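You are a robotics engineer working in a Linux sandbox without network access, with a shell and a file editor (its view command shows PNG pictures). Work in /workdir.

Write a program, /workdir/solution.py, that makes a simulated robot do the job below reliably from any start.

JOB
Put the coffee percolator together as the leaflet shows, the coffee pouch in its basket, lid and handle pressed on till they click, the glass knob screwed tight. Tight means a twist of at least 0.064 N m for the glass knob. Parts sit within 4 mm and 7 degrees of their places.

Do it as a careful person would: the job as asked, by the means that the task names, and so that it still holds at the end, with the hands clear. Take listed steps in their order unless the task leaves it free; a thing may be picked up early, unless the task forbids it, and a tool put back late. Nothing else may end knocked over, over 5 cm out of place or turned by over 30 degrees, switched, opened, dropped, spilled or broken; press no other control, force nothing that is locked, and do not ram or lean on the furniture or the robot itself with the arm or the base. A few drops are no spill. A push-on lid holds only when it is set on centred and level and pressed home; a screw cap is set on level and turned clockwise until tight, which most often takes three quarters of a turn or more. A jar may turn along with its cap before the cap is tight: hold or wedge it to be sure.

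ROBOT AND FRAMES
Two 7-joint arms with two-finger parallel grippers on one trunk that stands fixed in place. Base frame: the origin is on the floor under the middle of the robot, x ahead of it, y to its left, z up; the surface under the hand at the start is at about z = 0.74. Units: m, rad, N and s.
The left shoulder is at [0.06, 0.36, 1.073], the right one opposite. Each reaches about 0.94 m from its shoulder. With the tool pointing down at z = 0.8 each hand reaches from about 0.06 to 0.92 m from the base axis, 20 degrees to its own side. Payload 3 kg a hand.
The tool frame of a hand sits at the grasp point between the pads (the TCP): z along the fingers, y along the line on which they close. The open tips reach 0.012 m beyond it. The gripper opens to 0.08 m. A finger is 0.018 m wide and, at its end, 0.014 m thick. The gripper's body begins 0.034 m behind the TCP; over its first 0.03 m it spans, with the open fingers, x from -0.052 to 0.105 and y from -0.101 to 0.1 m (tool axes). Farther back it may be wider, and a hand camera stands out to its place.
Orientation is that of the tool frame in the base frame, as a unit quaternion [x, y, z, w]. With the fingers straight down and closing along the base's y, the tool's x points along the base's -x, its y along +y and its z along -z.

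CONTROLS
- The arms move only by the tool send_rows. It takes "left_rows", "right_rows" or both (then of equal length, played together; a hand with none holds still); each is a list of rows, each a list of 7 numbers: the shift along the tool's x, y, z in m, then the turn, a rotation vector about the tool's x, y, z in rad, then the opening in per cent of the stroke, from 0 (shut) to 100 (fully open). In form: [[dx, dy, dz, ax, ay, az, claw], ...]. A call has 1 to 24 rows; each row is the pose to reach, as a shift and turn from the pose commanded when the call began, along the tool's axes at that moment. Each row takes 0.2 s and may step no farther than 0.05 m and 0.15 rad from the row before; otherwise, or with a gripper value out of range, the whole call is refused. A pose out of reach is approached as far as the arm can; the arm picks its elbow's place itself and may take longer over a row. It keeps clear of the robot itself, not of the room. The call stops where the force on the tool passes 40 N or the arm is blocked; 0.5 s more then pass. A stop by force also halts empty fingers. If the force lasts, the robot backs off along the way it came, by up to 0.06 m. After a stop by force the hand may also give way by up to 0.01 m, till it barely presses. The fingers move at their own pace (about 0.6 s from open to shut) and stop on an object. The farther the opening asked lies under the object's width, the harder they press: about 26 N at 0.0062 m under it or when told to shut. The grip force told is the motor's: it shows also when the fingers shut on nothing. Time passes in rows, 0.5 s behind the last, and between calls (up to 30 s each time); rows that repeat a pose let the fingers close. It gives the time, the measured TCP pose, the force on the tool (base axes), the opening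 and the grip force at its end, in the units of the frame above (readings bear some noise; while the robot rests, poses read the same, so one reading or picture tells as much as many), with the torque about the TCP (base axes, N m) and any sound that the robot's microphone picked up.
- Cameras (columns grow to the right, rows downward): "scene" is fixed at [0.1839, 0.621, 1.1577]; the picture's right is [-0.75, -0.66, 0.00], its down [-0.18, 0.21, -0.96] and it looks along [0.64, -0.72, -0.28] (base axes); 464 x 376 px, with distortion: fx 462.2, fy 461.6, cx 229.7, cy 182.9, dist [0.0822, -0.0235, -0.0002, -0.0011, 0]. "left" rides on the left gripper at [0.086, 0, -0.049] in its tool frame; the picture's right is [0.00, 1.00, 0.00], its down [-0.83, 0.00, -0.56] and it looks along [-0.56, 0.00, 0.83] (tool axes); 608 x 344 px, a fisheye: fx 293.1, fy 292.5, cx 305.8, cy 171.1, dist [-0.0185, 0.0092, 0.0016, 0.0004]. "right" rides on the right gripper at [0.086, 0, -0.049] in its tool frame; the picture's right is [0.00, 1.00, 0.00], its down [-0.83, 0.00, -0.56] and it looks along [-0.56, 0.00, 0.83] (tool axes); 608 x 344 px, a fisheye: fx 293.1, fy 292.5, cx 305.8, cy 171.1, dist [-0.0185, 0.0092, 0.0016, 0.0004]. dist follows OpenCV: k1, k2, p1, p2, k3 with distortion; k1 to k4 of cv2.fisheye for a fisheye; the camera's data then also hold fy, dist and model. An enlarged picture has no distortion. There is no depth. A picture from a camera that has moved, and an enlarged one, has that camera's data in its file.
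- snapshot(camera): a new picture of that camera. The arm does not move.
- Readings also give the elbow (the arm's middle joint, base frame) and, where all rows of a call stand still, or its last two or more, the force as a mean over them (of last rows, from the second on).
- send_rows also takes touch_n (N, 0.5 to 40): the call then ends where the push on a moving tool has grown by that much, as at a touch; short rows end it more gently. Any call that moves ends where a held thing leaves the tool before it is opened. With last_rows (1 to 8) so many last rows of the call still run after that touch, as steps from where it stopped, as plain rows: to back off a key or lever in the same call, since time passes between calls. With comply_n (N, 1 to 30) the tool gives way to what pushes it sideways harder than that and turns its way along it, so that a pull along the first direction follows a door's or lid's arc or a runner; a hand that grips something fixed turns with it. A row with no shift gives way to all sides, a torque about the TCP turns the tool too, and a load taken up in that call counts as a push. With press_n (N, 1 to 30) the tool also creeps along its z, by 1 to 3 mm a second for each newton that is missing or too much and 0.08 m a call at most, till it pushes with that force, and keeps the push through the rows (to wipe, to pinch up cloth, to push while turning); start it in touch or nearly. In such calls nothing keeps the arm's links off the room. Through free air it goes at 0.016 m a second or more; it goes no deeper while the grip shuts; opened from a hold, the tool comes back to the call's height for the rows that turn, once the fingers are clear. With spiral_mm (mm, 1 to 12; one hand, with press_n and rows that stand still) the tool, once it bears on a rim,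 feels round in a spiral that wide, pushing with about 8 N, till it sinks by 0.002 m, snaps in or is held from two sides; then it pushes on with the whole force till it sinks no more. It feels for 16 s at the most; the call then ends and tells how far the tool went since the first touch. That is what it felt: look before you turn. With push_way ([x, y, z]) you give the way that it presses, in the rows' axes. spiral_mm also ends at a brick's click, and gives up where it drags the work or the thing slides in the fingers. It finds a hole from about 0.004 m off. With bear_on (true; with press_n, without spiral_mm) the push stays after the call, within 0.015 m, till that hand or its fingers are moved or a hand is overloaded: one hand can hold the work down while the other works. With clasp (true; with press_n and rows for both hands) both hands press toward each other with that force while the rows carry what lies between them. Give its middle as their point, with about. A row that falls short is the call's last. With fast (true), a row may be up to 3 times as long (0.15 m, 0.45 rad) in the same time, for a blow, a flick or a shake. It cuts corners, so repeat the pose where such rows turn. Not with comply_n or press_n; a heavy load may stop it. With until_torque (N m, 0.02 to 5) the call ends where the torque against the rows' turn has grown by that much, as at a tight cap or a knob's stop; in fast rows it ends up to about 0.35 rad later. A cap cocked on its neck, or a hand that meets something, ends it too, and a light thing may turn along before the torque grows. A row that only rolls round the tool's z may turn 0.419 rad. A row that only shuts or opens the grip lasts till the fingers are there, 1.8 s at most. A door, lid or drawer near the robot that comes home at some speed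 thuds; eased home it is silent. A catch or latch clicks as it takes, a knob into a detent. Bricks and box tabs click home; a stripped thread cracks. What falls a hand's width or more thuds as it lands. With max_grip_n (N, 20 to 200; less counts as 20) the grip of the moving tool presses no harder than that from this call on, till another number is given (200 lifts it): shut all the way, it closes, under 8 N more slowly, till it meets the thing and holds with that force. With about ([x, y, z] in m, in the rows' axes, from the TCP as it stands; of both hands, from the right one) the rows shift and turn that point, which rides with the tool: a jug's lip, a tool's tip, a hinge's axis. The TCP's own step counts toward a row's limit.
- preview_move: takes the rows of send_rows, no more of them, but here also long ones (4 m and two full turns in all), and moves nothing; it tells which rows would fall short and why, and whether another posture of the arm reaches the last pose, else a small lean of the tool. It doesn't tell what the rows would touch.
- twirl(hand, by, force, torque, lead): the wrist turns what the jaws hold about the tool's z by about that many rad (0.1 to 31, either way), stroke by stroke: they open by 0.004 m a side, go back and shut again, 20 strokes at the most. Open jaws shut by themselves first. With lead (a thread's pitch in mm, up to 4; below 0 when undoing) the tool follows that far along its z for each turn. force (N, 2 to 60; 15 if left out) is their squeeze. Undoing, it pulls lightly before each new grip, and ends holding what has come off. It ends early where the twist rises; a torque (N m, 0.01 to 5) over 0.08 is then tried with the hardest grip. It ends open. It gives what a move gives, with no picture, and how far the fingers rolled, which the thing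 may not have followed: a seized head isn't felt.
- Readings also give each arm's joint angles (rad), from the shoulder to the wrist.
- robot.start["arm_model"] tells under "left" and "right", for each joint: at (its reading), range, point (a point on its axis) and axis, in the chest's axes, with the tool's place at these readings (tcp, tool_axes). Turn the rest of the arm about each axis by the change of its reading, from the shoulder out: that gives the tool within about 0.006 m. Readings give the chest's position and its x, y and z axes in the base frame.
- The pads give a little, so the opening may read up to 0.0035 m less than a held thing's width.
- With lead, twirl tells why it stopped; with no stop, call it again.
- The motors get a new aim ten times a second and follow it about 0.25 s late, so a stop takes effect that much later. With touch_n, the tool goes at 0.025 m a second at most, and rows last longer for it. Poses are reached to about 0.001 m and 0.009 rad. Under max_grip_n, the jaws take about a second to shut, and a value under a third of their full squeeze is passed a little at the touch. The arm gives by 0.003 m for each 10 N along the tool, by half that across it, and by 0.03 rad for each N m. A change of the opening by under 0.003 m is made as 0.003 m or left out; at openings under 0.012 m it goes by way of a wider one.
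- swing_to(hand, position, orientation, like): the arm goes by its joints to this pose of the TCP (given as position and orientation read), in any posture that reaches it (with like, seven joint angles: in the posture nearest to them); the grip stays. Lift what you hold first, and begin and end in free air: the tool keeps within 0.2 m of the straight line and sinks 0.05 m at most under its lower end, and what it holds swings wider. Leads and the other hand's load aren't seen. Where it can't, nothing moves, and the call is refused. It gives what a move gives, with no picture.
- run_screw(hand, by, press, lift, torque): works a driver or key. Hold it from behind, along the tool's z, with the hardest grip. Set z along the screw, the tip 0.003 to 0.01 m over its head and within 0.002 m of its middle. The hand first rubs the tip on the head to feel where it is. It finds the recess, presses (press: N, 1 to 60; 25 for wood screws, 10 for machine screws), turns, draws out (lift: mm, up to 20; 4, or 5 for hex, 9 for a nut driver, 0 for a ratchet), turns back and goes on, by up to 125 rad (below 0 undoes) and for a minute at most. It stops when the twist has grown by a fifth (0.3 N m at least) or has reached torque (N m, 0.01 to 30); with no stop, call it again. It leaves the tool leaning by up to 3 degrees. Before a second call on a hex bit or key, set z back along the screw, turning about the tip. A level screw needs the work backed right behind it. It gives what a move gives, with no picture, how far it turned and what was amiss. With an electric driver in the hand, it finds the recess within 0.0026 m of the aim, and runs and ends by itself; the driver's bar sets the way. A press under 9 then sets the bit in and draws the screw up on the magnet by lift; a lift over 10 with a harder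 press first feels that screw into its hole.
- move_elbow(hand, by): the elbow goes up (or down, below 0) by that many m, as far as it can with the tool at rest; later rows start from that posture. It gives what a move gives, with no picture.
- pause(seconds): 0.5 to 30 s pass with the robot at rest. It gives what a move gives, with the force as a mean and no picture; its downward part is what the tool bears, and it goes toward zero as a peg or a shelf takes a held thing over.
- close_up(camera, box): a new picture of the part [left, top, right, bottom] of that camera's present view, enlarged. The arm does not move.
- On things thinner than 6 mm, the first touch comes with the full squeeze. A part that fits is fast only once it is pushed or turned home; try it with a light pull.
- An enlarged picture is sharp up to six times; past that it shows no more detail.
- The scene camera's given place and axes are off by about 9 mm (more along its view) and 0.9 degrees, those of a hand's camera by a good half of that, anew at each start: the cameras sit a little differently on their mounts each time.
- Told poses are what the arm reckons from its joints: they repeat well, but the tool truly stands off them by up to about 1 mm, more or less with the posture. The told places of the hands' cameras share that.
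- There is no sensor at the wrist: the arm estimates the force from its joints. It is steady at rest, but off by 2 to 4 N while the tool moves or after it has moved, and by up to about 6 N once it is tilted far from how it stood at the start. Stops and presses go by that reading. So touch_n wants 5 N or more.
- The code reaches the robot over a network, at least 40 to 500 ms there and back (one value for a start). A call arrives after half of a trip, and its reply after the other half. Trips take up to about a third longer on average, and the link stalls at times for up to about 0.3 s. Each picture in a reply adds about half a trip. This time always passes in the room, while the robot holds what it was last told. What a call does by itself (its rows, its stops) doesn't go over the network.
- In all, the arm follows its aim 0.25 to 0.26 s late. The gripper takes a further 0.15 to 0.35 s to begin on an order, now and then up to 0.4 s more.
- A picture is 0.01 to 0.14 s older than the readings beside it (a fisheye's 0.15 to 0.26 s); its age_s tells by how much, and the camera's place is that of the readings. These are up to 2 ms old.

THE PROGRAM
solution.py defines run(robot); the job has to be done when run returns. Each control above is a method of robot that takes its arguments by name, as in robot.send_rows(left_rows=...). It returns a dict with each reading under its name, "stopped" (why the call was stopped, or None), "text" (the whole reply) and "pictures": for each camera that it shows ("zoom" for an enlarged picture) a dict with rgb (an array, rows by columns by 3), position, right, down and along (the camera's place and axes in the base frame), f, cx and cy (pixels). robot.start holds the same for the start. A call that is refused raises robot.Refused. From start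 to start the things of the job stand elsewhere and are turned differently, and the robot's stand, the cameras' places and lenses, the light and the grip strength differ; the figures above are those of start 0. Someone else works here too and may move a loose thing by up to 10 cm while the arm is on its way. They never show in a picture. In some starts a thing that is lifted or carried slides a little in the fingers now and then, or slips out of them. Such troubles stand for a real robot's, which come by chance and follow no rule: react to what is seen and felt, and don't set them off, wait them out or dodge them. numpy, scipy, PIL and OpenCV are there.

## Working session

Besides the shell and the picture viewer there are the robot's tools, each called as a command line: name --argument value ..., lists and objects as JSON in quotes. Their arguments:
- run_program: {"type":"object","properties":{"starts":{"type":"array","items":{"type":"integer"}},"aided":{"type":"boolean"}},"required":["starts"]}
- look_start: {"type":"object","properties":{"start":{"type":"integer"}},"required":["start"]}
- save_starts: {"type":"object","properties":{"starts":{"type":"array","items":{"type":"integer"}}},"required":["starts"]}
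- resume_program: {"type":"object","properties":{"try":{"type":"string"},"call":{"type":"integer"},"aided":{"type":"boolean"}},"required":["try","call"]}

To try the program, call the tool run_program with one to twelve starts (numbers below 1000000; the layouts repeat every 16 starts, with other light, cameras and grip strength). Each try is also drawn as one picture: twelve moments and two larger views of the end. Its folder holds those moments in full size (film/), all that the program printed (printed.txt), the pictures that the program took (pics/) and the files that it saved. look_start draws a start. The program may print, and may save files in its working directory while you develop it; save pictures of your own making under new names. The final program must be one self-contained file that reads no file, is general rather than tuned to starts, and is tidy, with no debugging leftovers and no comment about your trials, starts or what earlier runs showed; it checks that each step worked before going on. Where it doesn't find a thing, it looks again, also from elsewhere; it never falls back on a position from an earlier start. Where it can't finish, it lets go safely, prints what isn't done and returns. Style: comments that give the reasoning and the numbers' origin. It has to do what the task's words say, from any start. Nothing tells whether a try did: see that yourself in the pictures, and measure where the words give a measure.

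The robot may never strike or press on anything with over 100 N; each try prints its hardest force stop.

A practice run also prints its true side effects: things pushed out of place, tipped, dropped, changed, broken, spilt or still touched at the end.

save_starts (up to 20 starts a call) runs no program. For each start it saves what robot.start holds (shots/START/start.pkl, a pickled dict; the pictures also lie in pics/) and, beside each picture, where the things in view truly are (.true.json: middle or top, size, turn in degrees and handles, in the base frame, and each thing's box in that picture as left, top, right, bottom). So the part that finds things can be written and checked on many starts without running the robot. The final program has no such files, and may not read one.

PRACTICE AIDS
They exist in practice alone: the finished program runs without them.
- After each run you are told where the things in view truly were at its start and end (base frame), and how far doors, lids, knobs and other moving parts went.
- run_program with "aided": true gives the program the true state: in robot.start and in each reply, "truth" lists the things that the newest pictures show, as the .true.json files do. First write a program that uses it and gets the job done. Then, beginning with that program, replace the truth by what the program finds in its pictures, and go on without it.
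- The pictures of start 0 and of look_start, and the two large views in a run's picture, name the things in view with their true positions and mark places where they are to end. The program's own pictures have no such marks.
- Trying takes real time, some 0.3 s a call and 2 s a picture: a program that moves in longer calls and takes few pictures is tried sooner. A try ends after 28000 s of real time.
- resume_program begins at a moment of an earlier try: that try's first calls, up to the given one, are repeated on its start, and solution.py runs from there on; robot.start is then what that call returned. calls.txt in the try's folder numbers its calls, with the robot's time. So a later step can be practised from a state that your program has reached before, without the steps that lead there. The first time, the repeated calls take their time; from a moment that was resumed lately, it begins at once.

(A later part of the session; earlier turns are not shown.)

```bash
cd /workdir && wc -l src/*.py && cat src/a_head.py && cat src/e_table.py
```

```text
  105 src/a_head.py
  285 src/b_vision.py
  160 src/c_parts.py
  280 src/d_hands.py
  377 src/e_table.py
  623 src/f_job.py
  144 src/z_dev.py
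 1974 total
"""Put the coffee percolator together.

The leaflet's order is: stem into the well of the pot, then spring, basket, pouch and spreader
plate down the stem, lid pressed on, knob screwed into the lid, handle pressed onto its pin.

Every part is round, so each is described by its cross-section and found by laying the edges of
that shape over the pictures of the hand cameras. Each part is measured three times: on the
table to grip it, in the fingers to aim it, and in its place to check it.

Units are m, rad and N in the base frame, except where a table says mm.
"""
from copy import copy
from dataclasses import dataclass, replace
from functools import cached_property, lru_cache
from itertools import product

import cv2
import numpy as np
from scipy.optimize import least_squares
from scipy.spatial.transform import Rotation

MM = 0.001
TABLE = 0.74  # height of the table top, from the task
UP = np.array([0.0, 0.0, 1.0])
SKIN = 5 * MM  # spacing of the points that stand for a surface when room is checked


def unit(v):
    return v / (np.linalg.norm(v, axis=-1, keepdims=True) + 1e-12)


def turn(vector):
    """The matrix of a rotation vector."""
    return Rotation.from_rotvec(vector).as_matrix()


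def heading(angle):
    """The level unit vector at this angle from the base's x."""
    return np.array([np.cos(angle), np.sin(angle), 0.0])


def sloping(angle, slope):
    return np.cos(slope) * heading(angle) + np.sin(slope) * UP


def bearing(v):
    return float(np.arctan2(v[1], v[0]))


def wrap(angle):
    return (angle + np.pi) % (2 * np.pi) - np.pi


def gap(a, b):
    """The level distance between points."""
    return np.linalg.norm(np.asarray(a)[..., :2] - np.asarray(b)[..., :2], axis=-1)


def at_height(point, z):
    return np.array([point[0], point[1], z])


def square_to(axis):
    """Two unit vectors that make a right-handed frame with the axis."""
    first = unit(np.cross(np.eye(3)[np.argmin(np.abs(axis))], axis))
    return first, np.cross(axis, first)


def ring(radius, height, count):
    return np.array([radius * heading(2 * np.pi * k / count) + height * UP for k in range(count)])


def grid(spans, step):
    """Shifts in steps over a box with these half sizes."""
    lines = [np.arange(-round(span / step), round(span / step) + 1) * step for span in spans]
    return np.stack(np.meshgrid(*lines, indexing="ij"), axis=-1).reshape(-1, len(spans))


# The part of the table's plane that the hands can reach, in steps of 3 mm.
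TABLE_SPOTS = np.array([0.74, -0.12, TABLE]) + grid((0.24, 0.58, 0), 3 * MM)


@dataclass(frozen=True)
class Place:
    """Where a round part is: the middle of its foot, the way its axis points, and how well
    that matched the picture (0 to 1)."""
    foot: np.ndarray
    axis: np.ndarray
    match: float = 0.0

    def frame(self):
        return np.column_stack([*square_to(self.axis), self.axis])

    def along(self, distance):
        return self.foot + distance * self.axis

    def moved(self, shift):
        return replace(self, foot=self.foot + shift)

    def turned(self, spin, about):
        return replace(self, foot=about + turn(spin * UP) @ (self.foot - about), axis=turn(spin * UP) @ self.axis)

    def lies(self):
        return self.axis[2] < 0.7



# ----------------------------------------------------------------------------------- table


class Relief:
    """How high some points stand over the table, as a map, grown by a margin."""

    CELL, CORNER, SIZE = 3 * MM, np.array([0.2, -0.9]), np.array([330, 560])

    def __init__(self, points, margin):
        heights = np.zeros(self.SIZE[::-1], np.float32)
        x, y = np.clip(np.round(self.cells(points)).astype(int), 0, self.SIZE - 1).T
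        np.maximum.at(heights, (y, x), points[:, 2] - TABLE + margin)
        self.heights = cv2.dilate(heights, disc((margin + SKIN / 2) / self.CELL))

    def cells(self, points):
        return (points[:, :2] - self.CORNER) / self.CELL

    def headroom(self, points):
        """How far these points could go down before one meets something."""
        return (points[:, 2] - TABLE - sample(self.heights, self.cells(points))).min()


@dataclass(frozen=True)
class Grasp:
    """direct: held like this, the part can go on to the pot or, if it has fallen, be stood up."""
    arm: Arm
    pose: Pose
    opening: float
    direct: bool
    cost: float


# The hand's tilts. Beyond them the camera or the box behind the palm comes down to the table.
TILTS = np.radians([0, 10, -10, 18, -18, 26, -26, 34, -34, -42])
# What it costs to pass other things this close, and to set a part down and take it anew.
CROWDING = ((0.02, 0.0), (0.01, 1.0), (0.005, 3.0), (0.002, 12.0))
RELAY = 6.0
BETWEEN = np.array([0.64, 0.0])  # the middle of where both hands reach, pointing down
# How far over the table from its shoulder a hand gets: pointing down, leaning, and with the stem.
NEAR, FAR, FARTHEST = 0.79, 0.87, 0.97


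def awkwardness(arm, pose, tilt, play):
    """Best is a hand at this tilt with reach to spare, little play between jaws and part, and
    the wrist not wound up."""
    return (5 * abs(pose.tilt - tilt) + 10 * abs(pose.roll) + 50 * max(0, 0.05 - arm.spare_reach(pose)) + 50 * play
            + 0.3 * abs(pose.yaw - arm.azimuth(pose.position)))


def wall_grips(arm, pot, height):
    """The ways to hold the open pot, with one finger inside. Near the rim its wall is 48.2 mm
    out and leans by 0.048 rad. Like the next two, this gives poses and openings."""
    for yaw, side, tilt in product(arm.yaws(pot.foot), (1, -1), TILTS[:5]):
        wall = pot.along(height) + 0.0482 * heading(yaw + side * np.pi / 2)
        yield Pose(wall, yaw, tilt, 0.048 * side), gape(POT.width)


def standing_grips(arm, part, place, tilts):
    """A leaning hand holds the part higher up, so that the pads' corners keep as clear as ever."""
    for yaw, tilt in product(arm.yaws(place.foot), tilts):
        pose = Pose(np.zeros(3), yaw, tilt)
        rise = -pose.outward(pad_corners(0))[:, 2].min() - TIPS
        yield pose.moved(place.along(part.grip + rise)), gape(part.width)


def lying_grips(arm, part, place, *choices):
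    """The choices are: how far from its foot it is taken; the hand's yaw against its axis, which
    may be askew since the jaws turn it as they shut; the hand's tilt; and its roll."""
    yaws = arm.yaws(place.foot)
    for along, spin, tilt, roll in product(*choices):
        yaw = yaws.mean() + wrap(bearing(place.axis) + spin - yaws.mean())
        # Askew, the pads meet it by their edges, up to 17 mm from the TCP. If one of them passes
        # its end, the other one flicks it away.
        if yaws[0] <= yaw <= yaws[-1] and min(along, part.shape.height - along) > 0.008 + 0.032 * abs(np.sin(spin)):
            pose, opening = Pose(place.along(along), yaw, tilt, roll), gape(part.width) + 0.03 * abs(np.sin(spin))
            rise = max(-3 * MM, TABLE + 2 * MM - pose.outward(pad_corners(opening))[:, 2].min())
            yield pose.moved(rise / pose.axes[2, 2] * pose.axes[:, 2]), opening


def hoeing(hold, yaw, point):
    """The pose that holds the stem out like a hoe, with the lower edge of its foot at the point.
    The hand leans as far as it can, 42 degrees; the foot's cone then stands about upright."""
    pose = Pose(np.zeros(3), yaw, np.radians(42))
    down = pose.inward(-UP)
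    return pose.putting(hold.foot + STEM.shape.radius * unit(down - (down @ hold.axis) * hold.axis), point)


@lru_cache(maxsize=None)
def pad_corners(opening):
    return np.array([corner for box in hand_boxes(opening)[:2] for corner in product(*box.T)])


class Table:
    """What is known to stand where, and the ways and grips that keep clear of it."""

    def __init__(self, arms):
        self.arms = arms
        self.places = {}  # of the pot and of the parts that lie loose
        self.yaw = 0.0    # of the pot's pin
        self.fitted = []
        self.walls = np.zeros((0, 3))  # the tops of all else: leaflet, stove, other people's things
        self.strangers = Relief(self.walls, 0.0)  # the walls as they were before anything could fall
        self.front = 0.0
        self.duds = []    # sightings that a close look didn't bear out

    def without(self, part):
        table = copy(self)
        table.places = {other: place for other, place in self.places.items() if other is not part}
        return table

    def seat(self, part):
        """The part's place on the pot."""
        out = PIN_OUT if part is HANDLE else 0.0
        return Place(self.places[POT].along(part.seat) + out * heading(self.yaw), UP)

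    def skin(self, part):
        skins = [part.shape.surface(self.places[part])]
        if part is POT:
            skins += [self.tube_skin(), *(inner.shape.surface(self.seat(inner)) for inner in self.fitted)]
        return np.vstack(skins)

    def tube_skin(self):
        centres, _, radii = tubes(self.places[POT], self.yaw)
        return np.vstack([centres + radii * way for way in (UP, -UP, *ring(1, 0, 8))])

    def obstacles(self):
        return np.vstack([self.walls, *(self.skin(part) for part in self.places)])

    def distance(self, points):
        """The level distance from the nearer shoulder."""
        return np.min([gap(points, arm.shoulder) for arm in self.arms], axis=0)

    def screens(self):
        return [part.shape.screen(place) for part, place in self.places.items()]

    # -- from wide views

    def survey(self, views):
        """Find the front edge, the pot, the loose parts and the walls anew."""
        self.front = np.median([front_edge(view) for view in views])
        spots = TABLE_SPOTS[TABLE_SPOTS[:, 0] > self.front]
        spots = spots[self.distance(spots) < FARTHEST]
        self.places, covered = {}, [np.zeros(view.light.shape[:2], np.float32) for view in views]
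        # A small part looks like a piece of a big one, so the big ones claim their pixels first.
        # Sightings with under 0.6 of their edges, and fallen parts, have to wait for a second round.
        for fallen, part in product((False, True), (POT, LID, BASKET, STEM, POUCH, PLATE, KNOB, HANDLE, SPRING)):
            if part in self.fitted or part in self.places:
                continue
            seen = [(view, place) for view, mask in zip(views, covered)
                    for place in sightings(view, mask, part, spots, fallen)]
            place = max((replace(place, match=self.credit(part, view, place, seen)) for view, place in seen),
                        key=lambda place: place.match, default=None)
            if not place or place.match < (0.3 if fallen or part is POT else 0.6):
                continue
            if part is POT:
                self.yaw = pot_yaw(views, place)
            self.places[part] = at_rest(part, place)
            covered = [np.maximum(mask, view.silhouette(self.skin(part))) for view, mask in zip(views, covered)]
        self.walls = walls(views, covered, self.front)

    def credit(self, part, view, place, seen):
        """A sighting counts for more where another view has it too, and for less where it has
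        misled before or where something else has stood from the start."""
        def same(other):
            return gap(middle(part, place), middle(part, other)) < 0.02

        second = max((other.match for source, other in seen if source is not view and same(other)), default=0.0)
        doubts = sum(name is part and same(dud) for name, dud in self.duds)
        doubts += self.strangers.headroom(at_height(middle(part, place), TABLE)[None]) < 0
        return (place.match + second / 2) * 0.6 ** doubts

    def sure_of(self, part):
        """Whether it was sighted well enough. Nothing else looks like the pot, even with its lid on."""
        return part in self.places and self.places[part].match > (0.5 if part is POT else 0.75)

    # -- plans

    def handhold(self, part):
        """What the fingers shut on to take the part: the closed pot goes by its lid or knob."""
        return self.fitted[-1] if part is POT and LID in self.fitted else part

    def direct_grips(self, arm, part):
        """The ways to hold a part so that it can go on to the pot or, if it has fallen, be stood
        up; and the ways to hold the pot."""
        place, top = self.places[part], self.handhold(part)
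        if top is POT:  # with the basket in, only the tips find room, 2.5 mm over the plate
            return wall_grips(arm, place, PLATE.seat + 4.5 * MM + TIPS if BASKET in self.fitted else POT.grip)
        if part is POT:
            return standing_grips(arm, top, self.seat(top), TILTS)
        # To come upright, a lying part has to have its top on the camera's side. The handle is
        # fitted by the right hand, held level. The others are stood on the table, which the hand
        # only gets near enough to if it leans the other way now.
        if part is HANDLE:
            fits = place.lies() and arm.name == "right"
            return lying_grips(arm, part, place, [part.waist], [np.pi], [0], [0]) if fits else ()
        if place.lies():
            return lying_grips(arm, part, place, [part.waist], [np.pi], TILTS[TILTS > 0.3], [0])
        fits = POT in self.places and arm.works_at(self.places[POT])
        return standing_grips(arm, part, place, [0]) if fits else ()

    def relay_grips(self, arm, part):
        """The ways to hold a part just to move it."""
        place = self.places[part]
        if part is POT:
            return ()
        if not place.lies():
            return standing_grips(arm, part, place, TILTS)
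        # A long part in a tight spot may have to be taken by an end, askew, or with a rolled hand.
        ends = [share * part.shape.height for share in (0.27, 0.85) if part in (STEM, HANDLE)]
        spins = np.add.outer([0, np.pi], [0, 0.25, -0.25, 0.5, -0.5]).ravel()
        return lying_grips(arm, part, place, [part.waist, *ends], spins, TILTS, (0, 0.2, -0.2))

    def offers(self, part, direct):
        """The grasps that are in reach, cheapest first, before crowding is counted."""
        snug = gape(self.handhold(part).width)
        tilt = max(TILTS) if direct and part is not HANDLE and self.places[part].lies() else 0.0
        grips, extra = (self.direct_grips, 0.0) if direct else (self.relay_grips, RELAY)
        grasps = [Grasp(arm, pose, opening, direct, extra + awkwardness(arm, pose, tilt, opening - snug))
                  for arm in self.arms if arm.calibrated
                  for pose, opening in grips(arm, part) if arm.reaches(pose)]
        return sorted(grasps, key=lambda grasp: grasp.cost)

    def grasp(self, part, limit=np.inf, relay=True):
        """The cheapest way to take the part that is clear and costs less than limit, or None."""
        best, reliefs = None, []
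        for direct in (True, False):
            for offer in self.offers(part, direct) if direct or relay and limit > RELAY else ():
                if offer.cost >= limit:
                    break
                if not reliefs:
                    points = self.without(part).obstacles()
                    points = np.vstack([points, self.tube_skin()]) if part is POT else points
                    reliefs = [(Relief(points, margin), extra) for margin, extra in CROWDING]
                skin = offer.arm.skin(offer.pose, offer.opening)
                cost = offer.cost + next((extra for relief, extra in reliefs if relief.headroom(skin) > 0), np.inf)
                if cost < limit:
                    best, limit = replace(offer, cost=cost), cost
        return best

    def outliers(self):
        """The loose parts that only a leaning hand gets at, if any does. The stem, which is to
        rake them in, doesn't count."""
        return [part for part, place in self.places.items()
                if part not in (POT, STEM) and self.distance(middle(part, place)) > NEAR]

    def stroke(self, arm, part):
        """The poses between which this hand, holding the stem, draws in a part that is about as
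        far off as the fingers get, or farther; or None. The foot passes 5 mm over the table."""
        centre = at_height(middle(part, self.places[part]), TABLE + 5 * MM)
        if part not in self.outliers() or self.distance(centre) < FAR - 0.02:
            return None
        hold = Place(STEM.grip * UP, -UP) if STEM in self.places else arm.hold
        hoe = STEM.shape.surface(hold)
        own, others = Relief(self.skin(part), 2 * MM), Relief(self.without(STEM).without(part).obstacles(), 5 * MM)
        for yaw in arm.azimuth(centre) + np.array([0, 0.2, -0.2, 0.4, -0.4]):
            behind = (hoeing(hold, yaw, centre + out * heading(yaw)) for out in np.arange(0, 0.2, 2 * MM))
            start = next(pose for pose in behind if own.headroom(pose.outward(hoe)) > 0)
            end = hoeing(hold, yaw, centre - (gap(centre, arm.shoulder) - FAR + 0.04) * heading(yaw))
            bodies = (np.vstack([arm.skin(pose, STEM.width), pose.outward(hoe)]) for pose in end.way_to(start, 0.01))
            if arm.reaches(start) and all(others.headroom(body) > 0 for body in bodies):
                return start, end
        return None

    def rakes(self, part):
        """Whether the hand that would take the stem can draw the part in with it."""
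        grasp = STEM in self.places and not self.places[STEM].lies() and self.grasp(STEM, relay=False)
        return grasp and self.stroke(grasp.arm, part)

    def served(self, which=all):
        """Whether all hands, or any, work at the pot."""
        return which(arm.works_at(self.places[POT]) for arm in self.arms)

    def room(self):
        """How far the loose parts keep from the pot's axis."""
        return min((gap(self.places[POT].foot, place.along(end)) for part, place in self.places.items()
                    if part is not POT for end in (0, part.shape.height)), default=np.inf)

    def crowd(self):
        """The loose parts that lie between the hands, from the middle outward."""
        apart = {part: gap(middle(part, place), BETWEEN) for part, place in self.places.items() if part is not POT}
        return sorted((part for part in apart if apart[part] < 0.2), key=apart.get)

    def movable(self, part, test):
        """Whether the part can be taken and set down such that the table then passes the test."""
        grasp = self.grasp(part)
        if not grasp:
            return False
        arm = copy(grasp.arm)
        arm.pose = grasp.pose
        arm.note_grip(part, self.places[part], self.skin(part), self.handhold(part).width)
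        return self.without(part).berth(arm, arm.pose, arm.pose.position, test) is not None

    def berth(self, arm, model, wish, suits):
        """A pose like the model, as near as can be to a wished point, that sets the held part on
        a free spot such that suits approves of the table as it would then be. Or None."""
        part, relief = arm.part, Relief(self.obstacles(), 0.015)
        centre, lies = middle(part, arm.hold), arm.held(model).lies()
        # Down till the part stands on the table, or the hand is 2 mm over it.
        lowest = min(model.outward(arm.load)[:, 2].min(), arm.skin(model, arm.span)[:, 2].min() - 2 * MM)
        # The table is known to be there before the robot, and between the things that stand on it.
        sides = [-0.25, 0.25, arm.taken.outward(centre)[1], *(place.foot[1] for place in self.places.values())]
        spots = at_height([0.72, 0.0], model.outward(centre)[2] + TABLE - lowest) + grid((0.18, 0.6, 0), 0.015)
        spots = spots[(spots[:, 1] > min(sides) - 0.05) & (spots[:, 1] < max(sides) + 0.01)]
        for spot in spots[np.argsort(gap(spots, wish))]:
            for yaw in sorted(arm.yaws(spot), key=lambda yaw: abs(yaw - model.yaw)):
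                pose = replace(model, yaw=yaw).putting(centre, spot)
                load = pose.outward(arm.load)
                base = load[load[:, 2] < load[:, 2].min() + 0.03]
                if relief.headroom(load) < -3 * MM or base[:, 0].min() < self.front + 0.015:
                    break
                if arm.reaches(pose) and relief.headroom(arm.skin(pose, gape(arm.span))) > -3 * MM:
                    if suits(self.after(arm, pose)):
                        return pose
                    if not lies:  # it stands the same at any yaw
                        break
        return None

    def after(self, arm, pose):
        """The table as it is once the held part has been let go at this pose."""
        table = copy(self)
        table.places = {**self.places, arm.part: at_rest(arm.part, arm.held(pose))}
        if arm.part is POT:
            table.yaw += pose.yaw - arm.taken.yaw
        return table

    def route(self, arm, goal):
        """The way to the goal, each pose raised till hand and load are clear. A load stays low,
        so that it takes no harm if it slips; an empty hand goes over the top of any part."""
        relief = Relief(self.obstacles(), 0.015)
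        poses = [arm.pose, *arm.pose.way_to(goal, 0.02)]
        needs = np.array([pose.position[2] + 0.01 - relief.headroom(arm.body(pose)) for pose in poses])
        end = max(goal.position[2], needs[-1])
        if not arm.part:
            needs = np.maximum(needs, TABLE + KNOB.seat + KNOB.shape.height + 0.02)
        # The arm cuts corners, so it is up a step early and stays up a step late.
        apart = np.abs(np.subtract.outer(*[np.arange(len(poses))] * 2))
        heights = (needs - 0.03 * np.maximum(apart - 1, 0)).max(axis=1)
        heights = np.maximum(heights, [min(poses[0].position[2], pose.position[2]) for pose in poses])
        return [arm.within_reach(replace(pose, position=at_height(pose.position, z)), 0.004)
                for pose, z in zip([poses[0], *poses, goal, goal], [heights[0], *heights, heights[-1], end])]


def front_edge(view):
    """The x of the table's front edge: the best straight line across the view near the robot."""
    line = np.array([0.52, view.eye[1], TABLE]) + grid((0, 0.12, 0), 6 * MM)
    shifts = grid((0.08, 0, 0), 2 * MM)
    return line[0, 0] + shifts[view.support(line, np.tile([0, 1, 0], (len(line), 1)), shifts, 4 * MM).argmax(), 0]


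def walls(views, covered, front):
    """The tops of whatever is neither table nor a known part. Each such patch counts as a convex
    block, as high as the level at which the views see wood through it."""
    # The table's sheen is up to 0.25 less warm than the rest of it; paper and steel are greyer.
    grey = [cv2.morphologyEx((view.colours[1] < -0.25).astype(np.float32), cv2.MORPH_OPEN, disc(4)) for view in views]
    unknown = [mask * (1 - cv2.dilate(known, disc(8))) for mask, known in zip(grey, covered)]
    bare = [1 - cv2.morphologyEx(mask, cv2.MORPH_CLOSE, disc(10)) for mask in grey]

    def seen(masks, points):
        return np.any([(sample(mask, view.pixels(points)) > 0.5) & view.shows(points)
                       for view, mask in zip(views, masks)], axis=0)

    spots = np.array([0.8, -0.1, TABLE]) + grid((0.3, 0.78, 0), 6 * MM)  # all that a hand can pass over
    rising = (spots[:, 0] > front + 0.01) & seen(unknown, spots) & ~seen(bare, spots)
    taken = rising.astype(np.uint8).reshape(len(np.unique(spots[:, 0])), -1)
    for _ in range(13):  # to 1.0 m, the top of the leaflet
        spots[rising, 2] += 0.02
        rising[rising] = ~seen(bare, spots[rising])
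    for outline in cv2.findContours(taken, cv2.RETR_EXTERNAL, cv2.CHAIN_APPROX_SIMPLE)[0]:
        inside = cv2.fillConvexPoly(np.zeros_like(taken), cv2.convexHull(outline), 1).ravel() > 0
        spots[inside, 2] = spots[inside, 2].max()
        if spots[inside, 0].min() > 0.8 and spots[inside, 2].max() > 0.95:
            # What stands so tall at the back is a leaflet. It leans back by 30 degrees; 26 are counted on.
            depth = 6 * MM * np.cumsum(inside.reshape(taken.shape), axis=0).ravel()
            spots[inside, 2] = np.minimum(spots[inside, 2], TABLE + 0.02 + 2 * depth[inside])
    return spots[spots[:, 2] > TABLE]
```

```bash
cd /workdir && sed -n 1,420p src/f_job.py
```

```text
# ------------------------------------------------------------------------------------- job


SEEN = 0.35         # a close look finds at least this share of the edges of a part that is there
SEATED = 0.8        # on the pot it takes more: what lies under a part has up to 0.7 of its edges
HOVER = 0.07        # from this high over its grip, a part is in the middle of the hand's picture
OVER_POT = 0.99     # the same height for the top of the pot
# What is wished for when a thing is set down, and what will do: how far the parts keep from
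# the pot's axis, and how much the next grasp costs.
ROOMS = (0.16, 0.145, 0.13, 0.115, 0.1, 0.0)
LIMITS = (1.3, RELAY, np.inf)
# The right hand brings the handle level from its own side, so the pin is to face that way.
HANDLE_YAW = np.radians(-105)
STROKE = 2.4        # of the wrist on the knob: as much as fits slowly into the rows of one call


def below(z):
    """A screen for all that lies under this height."""
    return lambda points, eye: points[:, 2] < z


class Job:
    def __init__(self, robot):
        self.robot = robot
        self.arms = self.left, self.right = Arm(robot, "left"), Arm(robot, "right")
        self.table = Table(self.arms)
        # numpy raises ValueError where a picture holds nothing to measure.
        self.troubles = (Mishap, robot.Refused, ValueError)

    def clicked(self):
        return self.left.clicked or self.right.clicked

    # -- getting about

    def park(self, arm):
        """Before its shoulder and over everything, out of the other arm's way."""
        home = Pose(np.array([0.45, 0.43 * arm.side, 1.06]), 0.0)
        if np.linalg.norm(arm.pose.position - home.position) > 0.01:
            arm.follow(self.table.route(arm, home))
            arm.unwind()

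    def go(self, arm, goal):
        """To the goal, or as low over it as is clear."""
        self.park(self.left if arm is self.right else self.right)
        arm.follow(self.table.route(arm, goal))

    def descend(self, arm, z):
        """Down to a height at which nothing should be in the way."""
        if arm.pose.position[2] > z + MM:
            arm.feel(z)
        if arm.pose.position[2] > z + 3 * MM:
            raise Mishap(f"the {arm.name} hand met something on its way down")

    def by_nearness(self):
        """The arms, the one nearer to the pot first."""
        return sorted(self.arms, key=lambda arm: gap(arm.shoulder, self.table.places[POT].foot))

    def yaw_at_pot(self, arm, wish, spare=0):
        """The nearest yaw that the hand can take there, with spare steps left to turn clockwise."""
        return min(arm.yaws(self.table.places[POT].foot)[spare:], key=lambda yaw: abs(wrap(yaw - wish)))

    # -- looking

    def search(self, part):
        """Look over the whole table, and from other places too till the pot and the part are
        found for sure. From 35 cm up, four views that are 23 cm apart show most of it twice."""
        table, views = self.table, []
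        for x, shift in ((0.67, 0.0), (0.62, 0.11), (0.70, -0.08)):
            for arm, ys in ((self.left, (0.27, 0.04)), (self.right, (-0.19, -0.42))):
                for y in ys:
                    self.go(arm, arm.within_reach(Pose(np.array([x, y + shift, 1.09]), 0.0, -0.25), 0.02))
                    arm.rest()
                    height, width = arm.lens["rgb"].shape[:2]
                    views.append(arm.zoom([(width - height) / 2, 0, (width + height) / 2, height]))
            table.survey(views)
            if table.sure_of(POT) and (part in table.fitted or table.sure_of(part)):
                break
        if POT not in table.places:
            raise Mishap("the pot is nowhere to be seen")

    def look_in_pot(self, part):
        """Settle whether the part is in its place. One that slipped may have dropped there."""
        if part not in self.table.fitted:
            self.table.fitted.append(part)
        if self.is_seated(self.by_nearness()[0], part):
            self.table.places.pop(part, None)
        else:
            self.table.fitted.remove(part)

    def calibrate(self, arm):
        """The cameras sit up to 6 mm off their told places, and the bores leave half a
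        millimetre. The pot's rim, seen from all sides and two heights, tells the error."""
        pot, views = self.table.places[POT], []
        for spin, z, x, y in ((0, 1.04, 0, 0.06), (0, 1.04, 0, -0.06), (0, 0.95, 0, 0), (1.4, 0.98, 0.03, 0),
                              (2.8, 0.95, 0, 0), (2.8, 1.04, 0.03, 0), (1.4, 1.04, 0, 0)):
            pose = Pose(at_height(pot.foot, z), arm.azimuth(pot.foot) - arm.side * spin)
            self.go(arm, arm.within_reach(pose.moved(pose.axes @ [x, y, 0]), 0.02))
            arm.rest()
            views.append(arm.look(pot.foot + RIM, 0.012))
        mount, pot, miss = calibrate(views, POT.shape, pot, [below(TABLE + POT.grip)])
        if miss > 1.5 * MM:
            raise Mishap(f"the {arm.name} camera's views of the pot differ by {miss / MM:.0f} mm")
        arm.mount, arm.calibrated, self.table.places[POT] = mount, True, pot

    def find(self, arm, part):
        """Measure a part on the table from where the hand is."""
        place = self.table.places[part]
        arm.rest()
        view = arm.look(part.shape.surface(place), 0.015)
        if part is POT:
            self.find_pot(view)
            return self.table.places[POT]
        centre, screens = middle(part, place), self.table.without(part).screens()
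        spans = (0.015, 0.015, 0.01 if part is STEM and place.lies() else 0.0)

        def best(guesses):
            """In a near tie, as between the two ends of the spring, it lies as was thought."""
            results = [locate([view], part.shape, guess, spans, 0.08 if guess.lies() else 0.0, screens)
                       for guess in guesses]
            return max(results, key=lambda result: result.match + 0.03 * result.axis @ place.axis)

        # From afar, a lying part has ends that look alike and a rough bearing, and the small
        # spring looks the same any way up. Seen as it truly is, it has 0.9 of its edges.
        spins = np.add.outer([0, np.pi], [0, 0.12, -0.12]).ravel() if place.lies() else [0]
        found = best(place.turned(spin, centre) for spin in spins)
        if part is SPRING and found.match < 0.86:
            found = best([found, *(rest.moved(at_height(centre, TABLE)) for rest in resting_places(part, True))])
        # Stray edges pass more easily for those of a rough part, and wood grain for the handle's.
        if found.match < (0.55 if part in ROUGH else 0.5 if part is HANDLE else SEEN):
            self.table.duds.append((part, place))
            raise Mishap(f"the {part.name} is not where it was seen")
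        self.table.places[part] = at_rest(part, found)
        return self.table.places[part]

    def find_pot(self, view, screens=()):
        """Measure the pot by its rim, or by the lid that covers it. The height is left as
        measured: the errors of a view drop out between things that were measured in it."""
        table = self.table
        top = LID if LID in table.fitted else POT
        if KNOB in table.fitted:
            screens = [*screens, KNOB.shape.screen(table.seat(KNOB))]
        found = locate([view], top.shape, table.seat(top), (0.012, 0.012, 2 * MM),
                       screens=[below(TABLE + POT.grip), *screens])
        if found.match < SEEN:
            raise Mishap(f"the {top.name} is not where it was seen")
        table.places[POT] = at_rest(POT, found)
        return Place(found.along(-top.seat), UP)

    def measure_load(self, arm):
        """Measure the held part, which may have slid in the fingers."""
        part, guess = arm.part, arm.held()
        view = arm.look(part.shape.surface(guess), 0.012)
        if part in ROUGH:
            # Only its line of sight is sure. The fingers take a part within 1.5 mm, so one that
            # seems nearer to the camera than that has slid down.
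            held = locate([view], part.shape, guess, (0.014, 0.014, 0))
            sight, level = middle(part, held) - view.eye, heading(arm.pose.yaw)
            held = held.moved(sight * max(0.0, (guess.foot - held.foot) @ level - 1.5 * MM) / (sight @ level))
        else:
            held = locate([view], part.shape, guess, (8 * MM, 8 * MM, 0.01), 0.04)
        if held.match < SEEN:
            raise Mishap(f"the {part.name} hangs askew in the fingers")
        arm.note_hold(held)

    def is_seated(self, arm, part):
        """Look, if need be from a second side, whether the part sits in its place."""
        table = self.table
        for swing in (0.0, 2.0):
            yaw = self.yaw_at_pot(arm, (table.yaw + np.pi if part is HANDLE else arm.pose.yaw) + swing)
            # The deeper it lies in the pot, the steeper the look has to be.
            over = at_height(table.seat(part).foot, OVER_POT) + (0.03 if part in (STEM, SPRING) else 0) * heading(yaw)
            self.go(arm, arm.within_reach(Pose(over, yaw), 0.01))
            arm.rest()
            try:
                pot = self.find_pot(arm.look(table.places[POT].foot + RIM, 0.012))
            except Mishap:
                continue
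            seat = table.seat(part).moved((pot.foot[2] - TABLE) * UP)
            screens = [other.shape.screen(table.seat(other)) for other in (POT, *table.fitted) if other is not part]
            # A rough part's height shows only as a shift, and so does the handle's, seen end on.
            rise, lean = (0.0, 0.0) if part in (*ROUGH, HANDLE) else (6 * MM, 0.05)
            view = arm.look(part.shape.surface(seat), 0.012)
            found = locate([view], part.shape, seat, (5 * MM, 5 * MM, rise), lean, screens)
            # After a click there is no doubt that it is there. The 7 degrees and 4 mm are the task's.
            if (found.match > (SEEN if self.clicked() else SEATED) and found.axis[2] > np.cos(np.radians(7))
                    and np.linalg.norm(middle(part, found) - middle(part, seat)) < 4 * MM):
                return True
        return False

    # -- taking and setting down

    def pick(self, part, relay=True):
        """Take the part in the best way there is, and tell which that was. Without relay, any
        direct grasp is preferred."""
        for _ in range(5):
            if part not in self.table.places:
                raise Mishap(f"the {part.name} is nowhere to be seen")
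            grasp = self.table.grasp(part, relay=relay) or self.table.grasp(part)
            if not grasp:
                self.make_room(part)
                continue
            arm, guess = grasp.arm, self.table.places[part]
            hover = arm.within_reach(grasp.pose.moved(HOVER * UP), 0.005)
            self.go(arm, hover)
            arm.set_jaws(grasp.opening)
            self.descend(arm, hover.position[2])
            place = self.find(arm, part)
            # The plan holds as long as the part lies within its margins.
            if (np.linalg.norm(middle(part, place) - middle(part, guess)) < 4 * MM
                    and np.linalg.norm(place.axis - guess.axis) * part.shape.height < 5 * MM):
                break
        else:
            raise Mishap(f"the {part.name} doesn't keep still")
        spin = wrap(bearing(place.axis) - bearing(guess.axis)) if place.lies() else 0.0
        pose = replace(grasp.pose, yaw=grasp.pose.yaw + spin).putting(grasp.pose.inward(guess.foot), place.foot)
        arm.settle(pose.moved(0.045 * UP), 0.8 * MM)
        self.descend(arm, pose.position[2])
        if place.lies():  # flat pads turn it square to themselves
            way = pose.yaw if heading(pose.yaw) @ place.axis > 0 else pose.yaw + np.pi
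            axis = sloping(way, np.arcsin(place.axis[2]))
            along = (pose.position - place.foot) @ place.axis
            self.table.places[part] = place = Place(place.along(along) - along * axis, axis)
        arm.grip(part, place, self.table.skin(part), self.table.handhold(part).width)
        del self.table.places[part]
        return grasp

    def set_down(self, arm, model, wish, *tests):
        """Put the held part, with the hand as in the model pose, on the free spot nearest to the
        wished one that passes the first test that any spot passes."""
        part, table = arm.part, self.table
        berth = next(filter(None, (table.berth(arm, model, wish, test) for test in tests)), None)
        if not berth:
            raise Mishap(f"there is no room to set the {part.name} down")
        self.go(arm, berth)
        arm.settle(replace(berth, position=at_height(berth.position, arm.pose.position[2])), MM)
        arm.feel(berth.position[2] - MM)
        if arm.pose.position[2] > berth.position[2] + 0.02:
            raise Mishap(f"something is under the {part.name}")
        after = table.after(arm, arm.pose)
        table.places, table.yaw = after.places, after.yaw
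        arm.release()
        arm.rise(0.05)

    def move_aside(self, things, test):
        """Move the first of these things that can be put where the table passes the test, and
        leave as much room round the pot as there is. Tells whether one could be."""
        table = self.table
        for thing in things:
            def passes(after):
                return test(after) and after.grasp(thing)

            if table.movable(thing, passes):
                arm = self.pick(thing).arm
                self.set_down(arm, arm.taken, BETWEEN if thing is POT else arm.taken.position,
                              *(lambda after, room=room: after.room() > room and passes(after) for room in ROOMS))
                return True
        return False

    def rake(self, part):
        """Draw the part in with the stem's foot, slowly, so that it neither tips nor rolls away."""
        table, arm = self.table, self.pick(STEM, relay=False).arm

        def plan():
            stroke = table.stroke(arm, part)
            if not stroke:
                raise Mishap(f"the stem doesn't get behind the {part.name}")
            return stroke

        self.go(arm, plan()[0])
        self.find(arm, part)
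        self.measure_load(arm)
        start, end = plan()
        arm.settle(replace(start, position=at_height(start.position, arm.pose.position[2])), MM)
        self.descend(arm, start.position[2])
        arm.follow([end], 4 * MM)
        table.places[part] = table.places[part].moved(end.position - start.position)
        arm.rise(0.07)
        self.set_down(arm, arm.taken, arm.taken.position, lambda after: after.grasp(STEM))

    def make_room(self, part):
        """For a part that no hand gets at: rake it in, or move the loose part or, failing that,
        the pot that keeps the hands from it, or bring the stem to the hand that can rake it."""
        table = self.table

        def opens(after, limit=np.inf):
            return after.grasp(part, limit) or after.rakes(part)

        others = [other for other in (*STEPS, POT) if other is not part and other in table.places]
        blockers = [other for other in others if opens(table.without(other))]
        if STEM in others and any(table.stroke(arm, part) for arm in self.arms):
            blockers.append(STEM)
        if table.rakes(part):
            self.rake(part)
        elif not any(self.move_aside(blockers, lambda after: after.served(hands) and opens(after, limit))
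                     for hands, limit in ((all, 2 * RELAY), (all, np.inf), (any, np.inf))):
            table.duds.append((part, table.places[part]))
            raise Mishap(f"no hand gets at the {part.name}")
        self.search(part)

    def place_pot(self):
        """Bring the pot to where both hands work at it, if need be after clearing the parts from
        there. Tells whether it was moved."""
        while not self.table.served():
            if self.move_aside([POT], Table.served):
                return True
            crowd = self.table.crowd()
            if not self.move_aside(crowd, lambda after: len(after.crowd()) < len(crowd)):
                break
        return False

    def clear_sweep(self):
        """The pot turns with the knob, and its bracket would catch a handle that lies within
        0.12 m of its axis. Tells whether something was moved."""
        return (self.table.without(KNOB).room() < 0.12
                and self.move_aside([HANDLE, POT], lambda after: after.served() and after.without(KNOB).room() > 0.13))

    def relay(self, grasp):
        """Set the held part down such that it can go on to the pot: within reach, and standing
        or, if it is the handle, lying."""
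        arm, part, model = grasp.arm, grasp.arm.part, grasp.arm.taken
        if part is HANDLE and not arm.held().lies():
            model = replace(model, tilt=-1.1)  # so steep that it lies down when it is let go
        elif grasp.direct and part is not HANDLE and arm.held().lies():
            model = arm.upright(model.position, model.yaw)
        self.set_down(arm, model, grasp.pose.position,
                      *(lambda after, limit=limit: after.grasp(part, limit, relay=False) for limit in LIMITS))

    def draw_in(self, part):
        """Bring a far part within easy reach."""
        if part in self.table.outliers():
            self.relay(self.pick(part))

    def fetch(self, part):
        """Get the part into a hand that can fit it. One that is far off or hemmed in is first
        taken with a leaning hand and set down within reach; one that has fallen is stood up."""
        for moves in range(5):
            grasp = self.pick(part, relay=moves < 2)
            if grasp.direct and grasp.arm.held().lies() == (part is HANDLE):
                return grasp.arm
            self.relay(grasp)
        raise Mishap(f"the {part.name} doesn't come within reach")

    def regrip(self, arm, part, place, yaw):
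        """Take hold of a part that is on the pot: the handle with a level hand."""
        pose = Pose(place.along(part.grip), yaw, -np.pi / 2 if part is HANDLE else 0.0)
        before = pose.moved(-0.04 * pose.axes[:, 2])
        self.go(arm, before)
        arm.set_jaws(gape(part.width))
        arm.settle(before, 0.8 * MM)
        arm.send(arm.pose.way_to(pose, 4 * MM), touch_n=8)
        arm.grip(part, place, part.shape.surface(place), part.width)

    # -- fitting

    def aim(self, arm):
        """Measure the held part and what it goes onto from one pose, and give the point for its
        foot. Whatever error the camera has left is then the same for both."""
        part, table = arm.part, self.table
        # Held 35 mm off the pot's axis, the widest part just leaves the stem's tip in sight. That
        # is on the side that it comes from: nothing is carried across the open pot.
        side = bearing(arm.taken.position - table.places[POT].foot)
        yaw = self.yaw_at_pot(arm, side, spare=5 if part is KNOB else 0)
        top = table.skin(POT)[:, 2].max()
        self.go(arm, arm.upright(at_height(table.places[POT].foot, top + 0.027) + 0.035 * heading(yaw), yaw))
        arm.rest()
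        self.measure_load(arm)
        screens = [part.shape.screen(arm.held())]
        pot = self.find_pot(arm.look(table.places[POT].foot + RIM, 0.012), screens)
        if part in (STEM, LID, KNOB):
            return pot.along(part.seat)
        stem = Place(pot.along(STEM.seat), UP)
        view = arm.look(np.array([stem.along(STEM.shape.height - k) for k in (0, 0.015)]), 0.01)
        stem = locate([view], STEM.shape, stem, (4 * MM, 4 * MM, 0), screens=[below(stem.foot[2] + 0.125), *screens])
        if stem.match < SEEN:
            raise Mishap("the stem doesn't stand in the middle of the pot")
        return stem.along(part.seat - STEM.seat)

    def lower(self, arm, seat, entry, end, step=3 * MM):
        """Bring the held part's foot exactly over the seat, just over the height at which it
        enters, and feel down to the end. Gives how high over the seat it stopped."""
        yaw = arm.pose.yaw
        arm.follow([arm.upright(at_height(seat, max(arm.held().foot[2], seat[2] + entry + 0.012)), yaw)], 0.01)
        arm.settle(arm.upright(seat + (entry + 2.5 * MM) * UP, yaw), 0.3 * MM)
        arm.feel(arm.upright(seat + end * UP, yaw).position[2], step=step)
        return arm.held().foot[2] - seat[2]

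    def thread(self, arm):
        """The stem into the pot, or a part down the stem."""
        part = arm.part
        entry = (POT.shape.height if part is STEM else STEM.seat + STEM.shape.height) - part.seat
        for _ in range(4):
            seat = self.aim(arm)
            # The spring is let go before the palm meets the stem, the pouch before the fingers
            # meet the rim. Both are well on the stem by then, and slide down the last 4 or 5 cm.
            over_rim = POT.shape.height + TIPS + 1.5 * MM - part.seat - arm.hold.foot[2]
            end = {SPRING: 0.04, POUCH: over_rim}.get(part, -MM)
            # What has gone 7 mm past the tip is on the stem: no bore's mouth is that deep.
            if self.lower(arm, seat, entry, end) < entry - 7 * MM:
                arm.release()
                return
            arm.rise(0.02)
        raise Mishap(f"the {part.name} doesn't go in")

    def press_home(self, arm):
        """Push down in small steps till it clicks. The catches take about 18 N."""
        if not self.clicked():
            arm.feel(arm.pose.position[2] - 0.04, force=26, step=MM)
        return self.clicked()

    def put_lid(self, arm):
        """Level into the pot's mouth, and home."""
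        for _ in range(4):
            left = self.lower(arm, self.aim(arm), POT.shape.height - LID.seat, -2 * MM, MM)
            # On its catch it stands 1 mm high; cocked on the rim, 4 mm or more.
            if self.clicked() or left < 2.8 * MM and self.press_home(arm):
                arm.release()
                return
            arm.rise(0.02)
```

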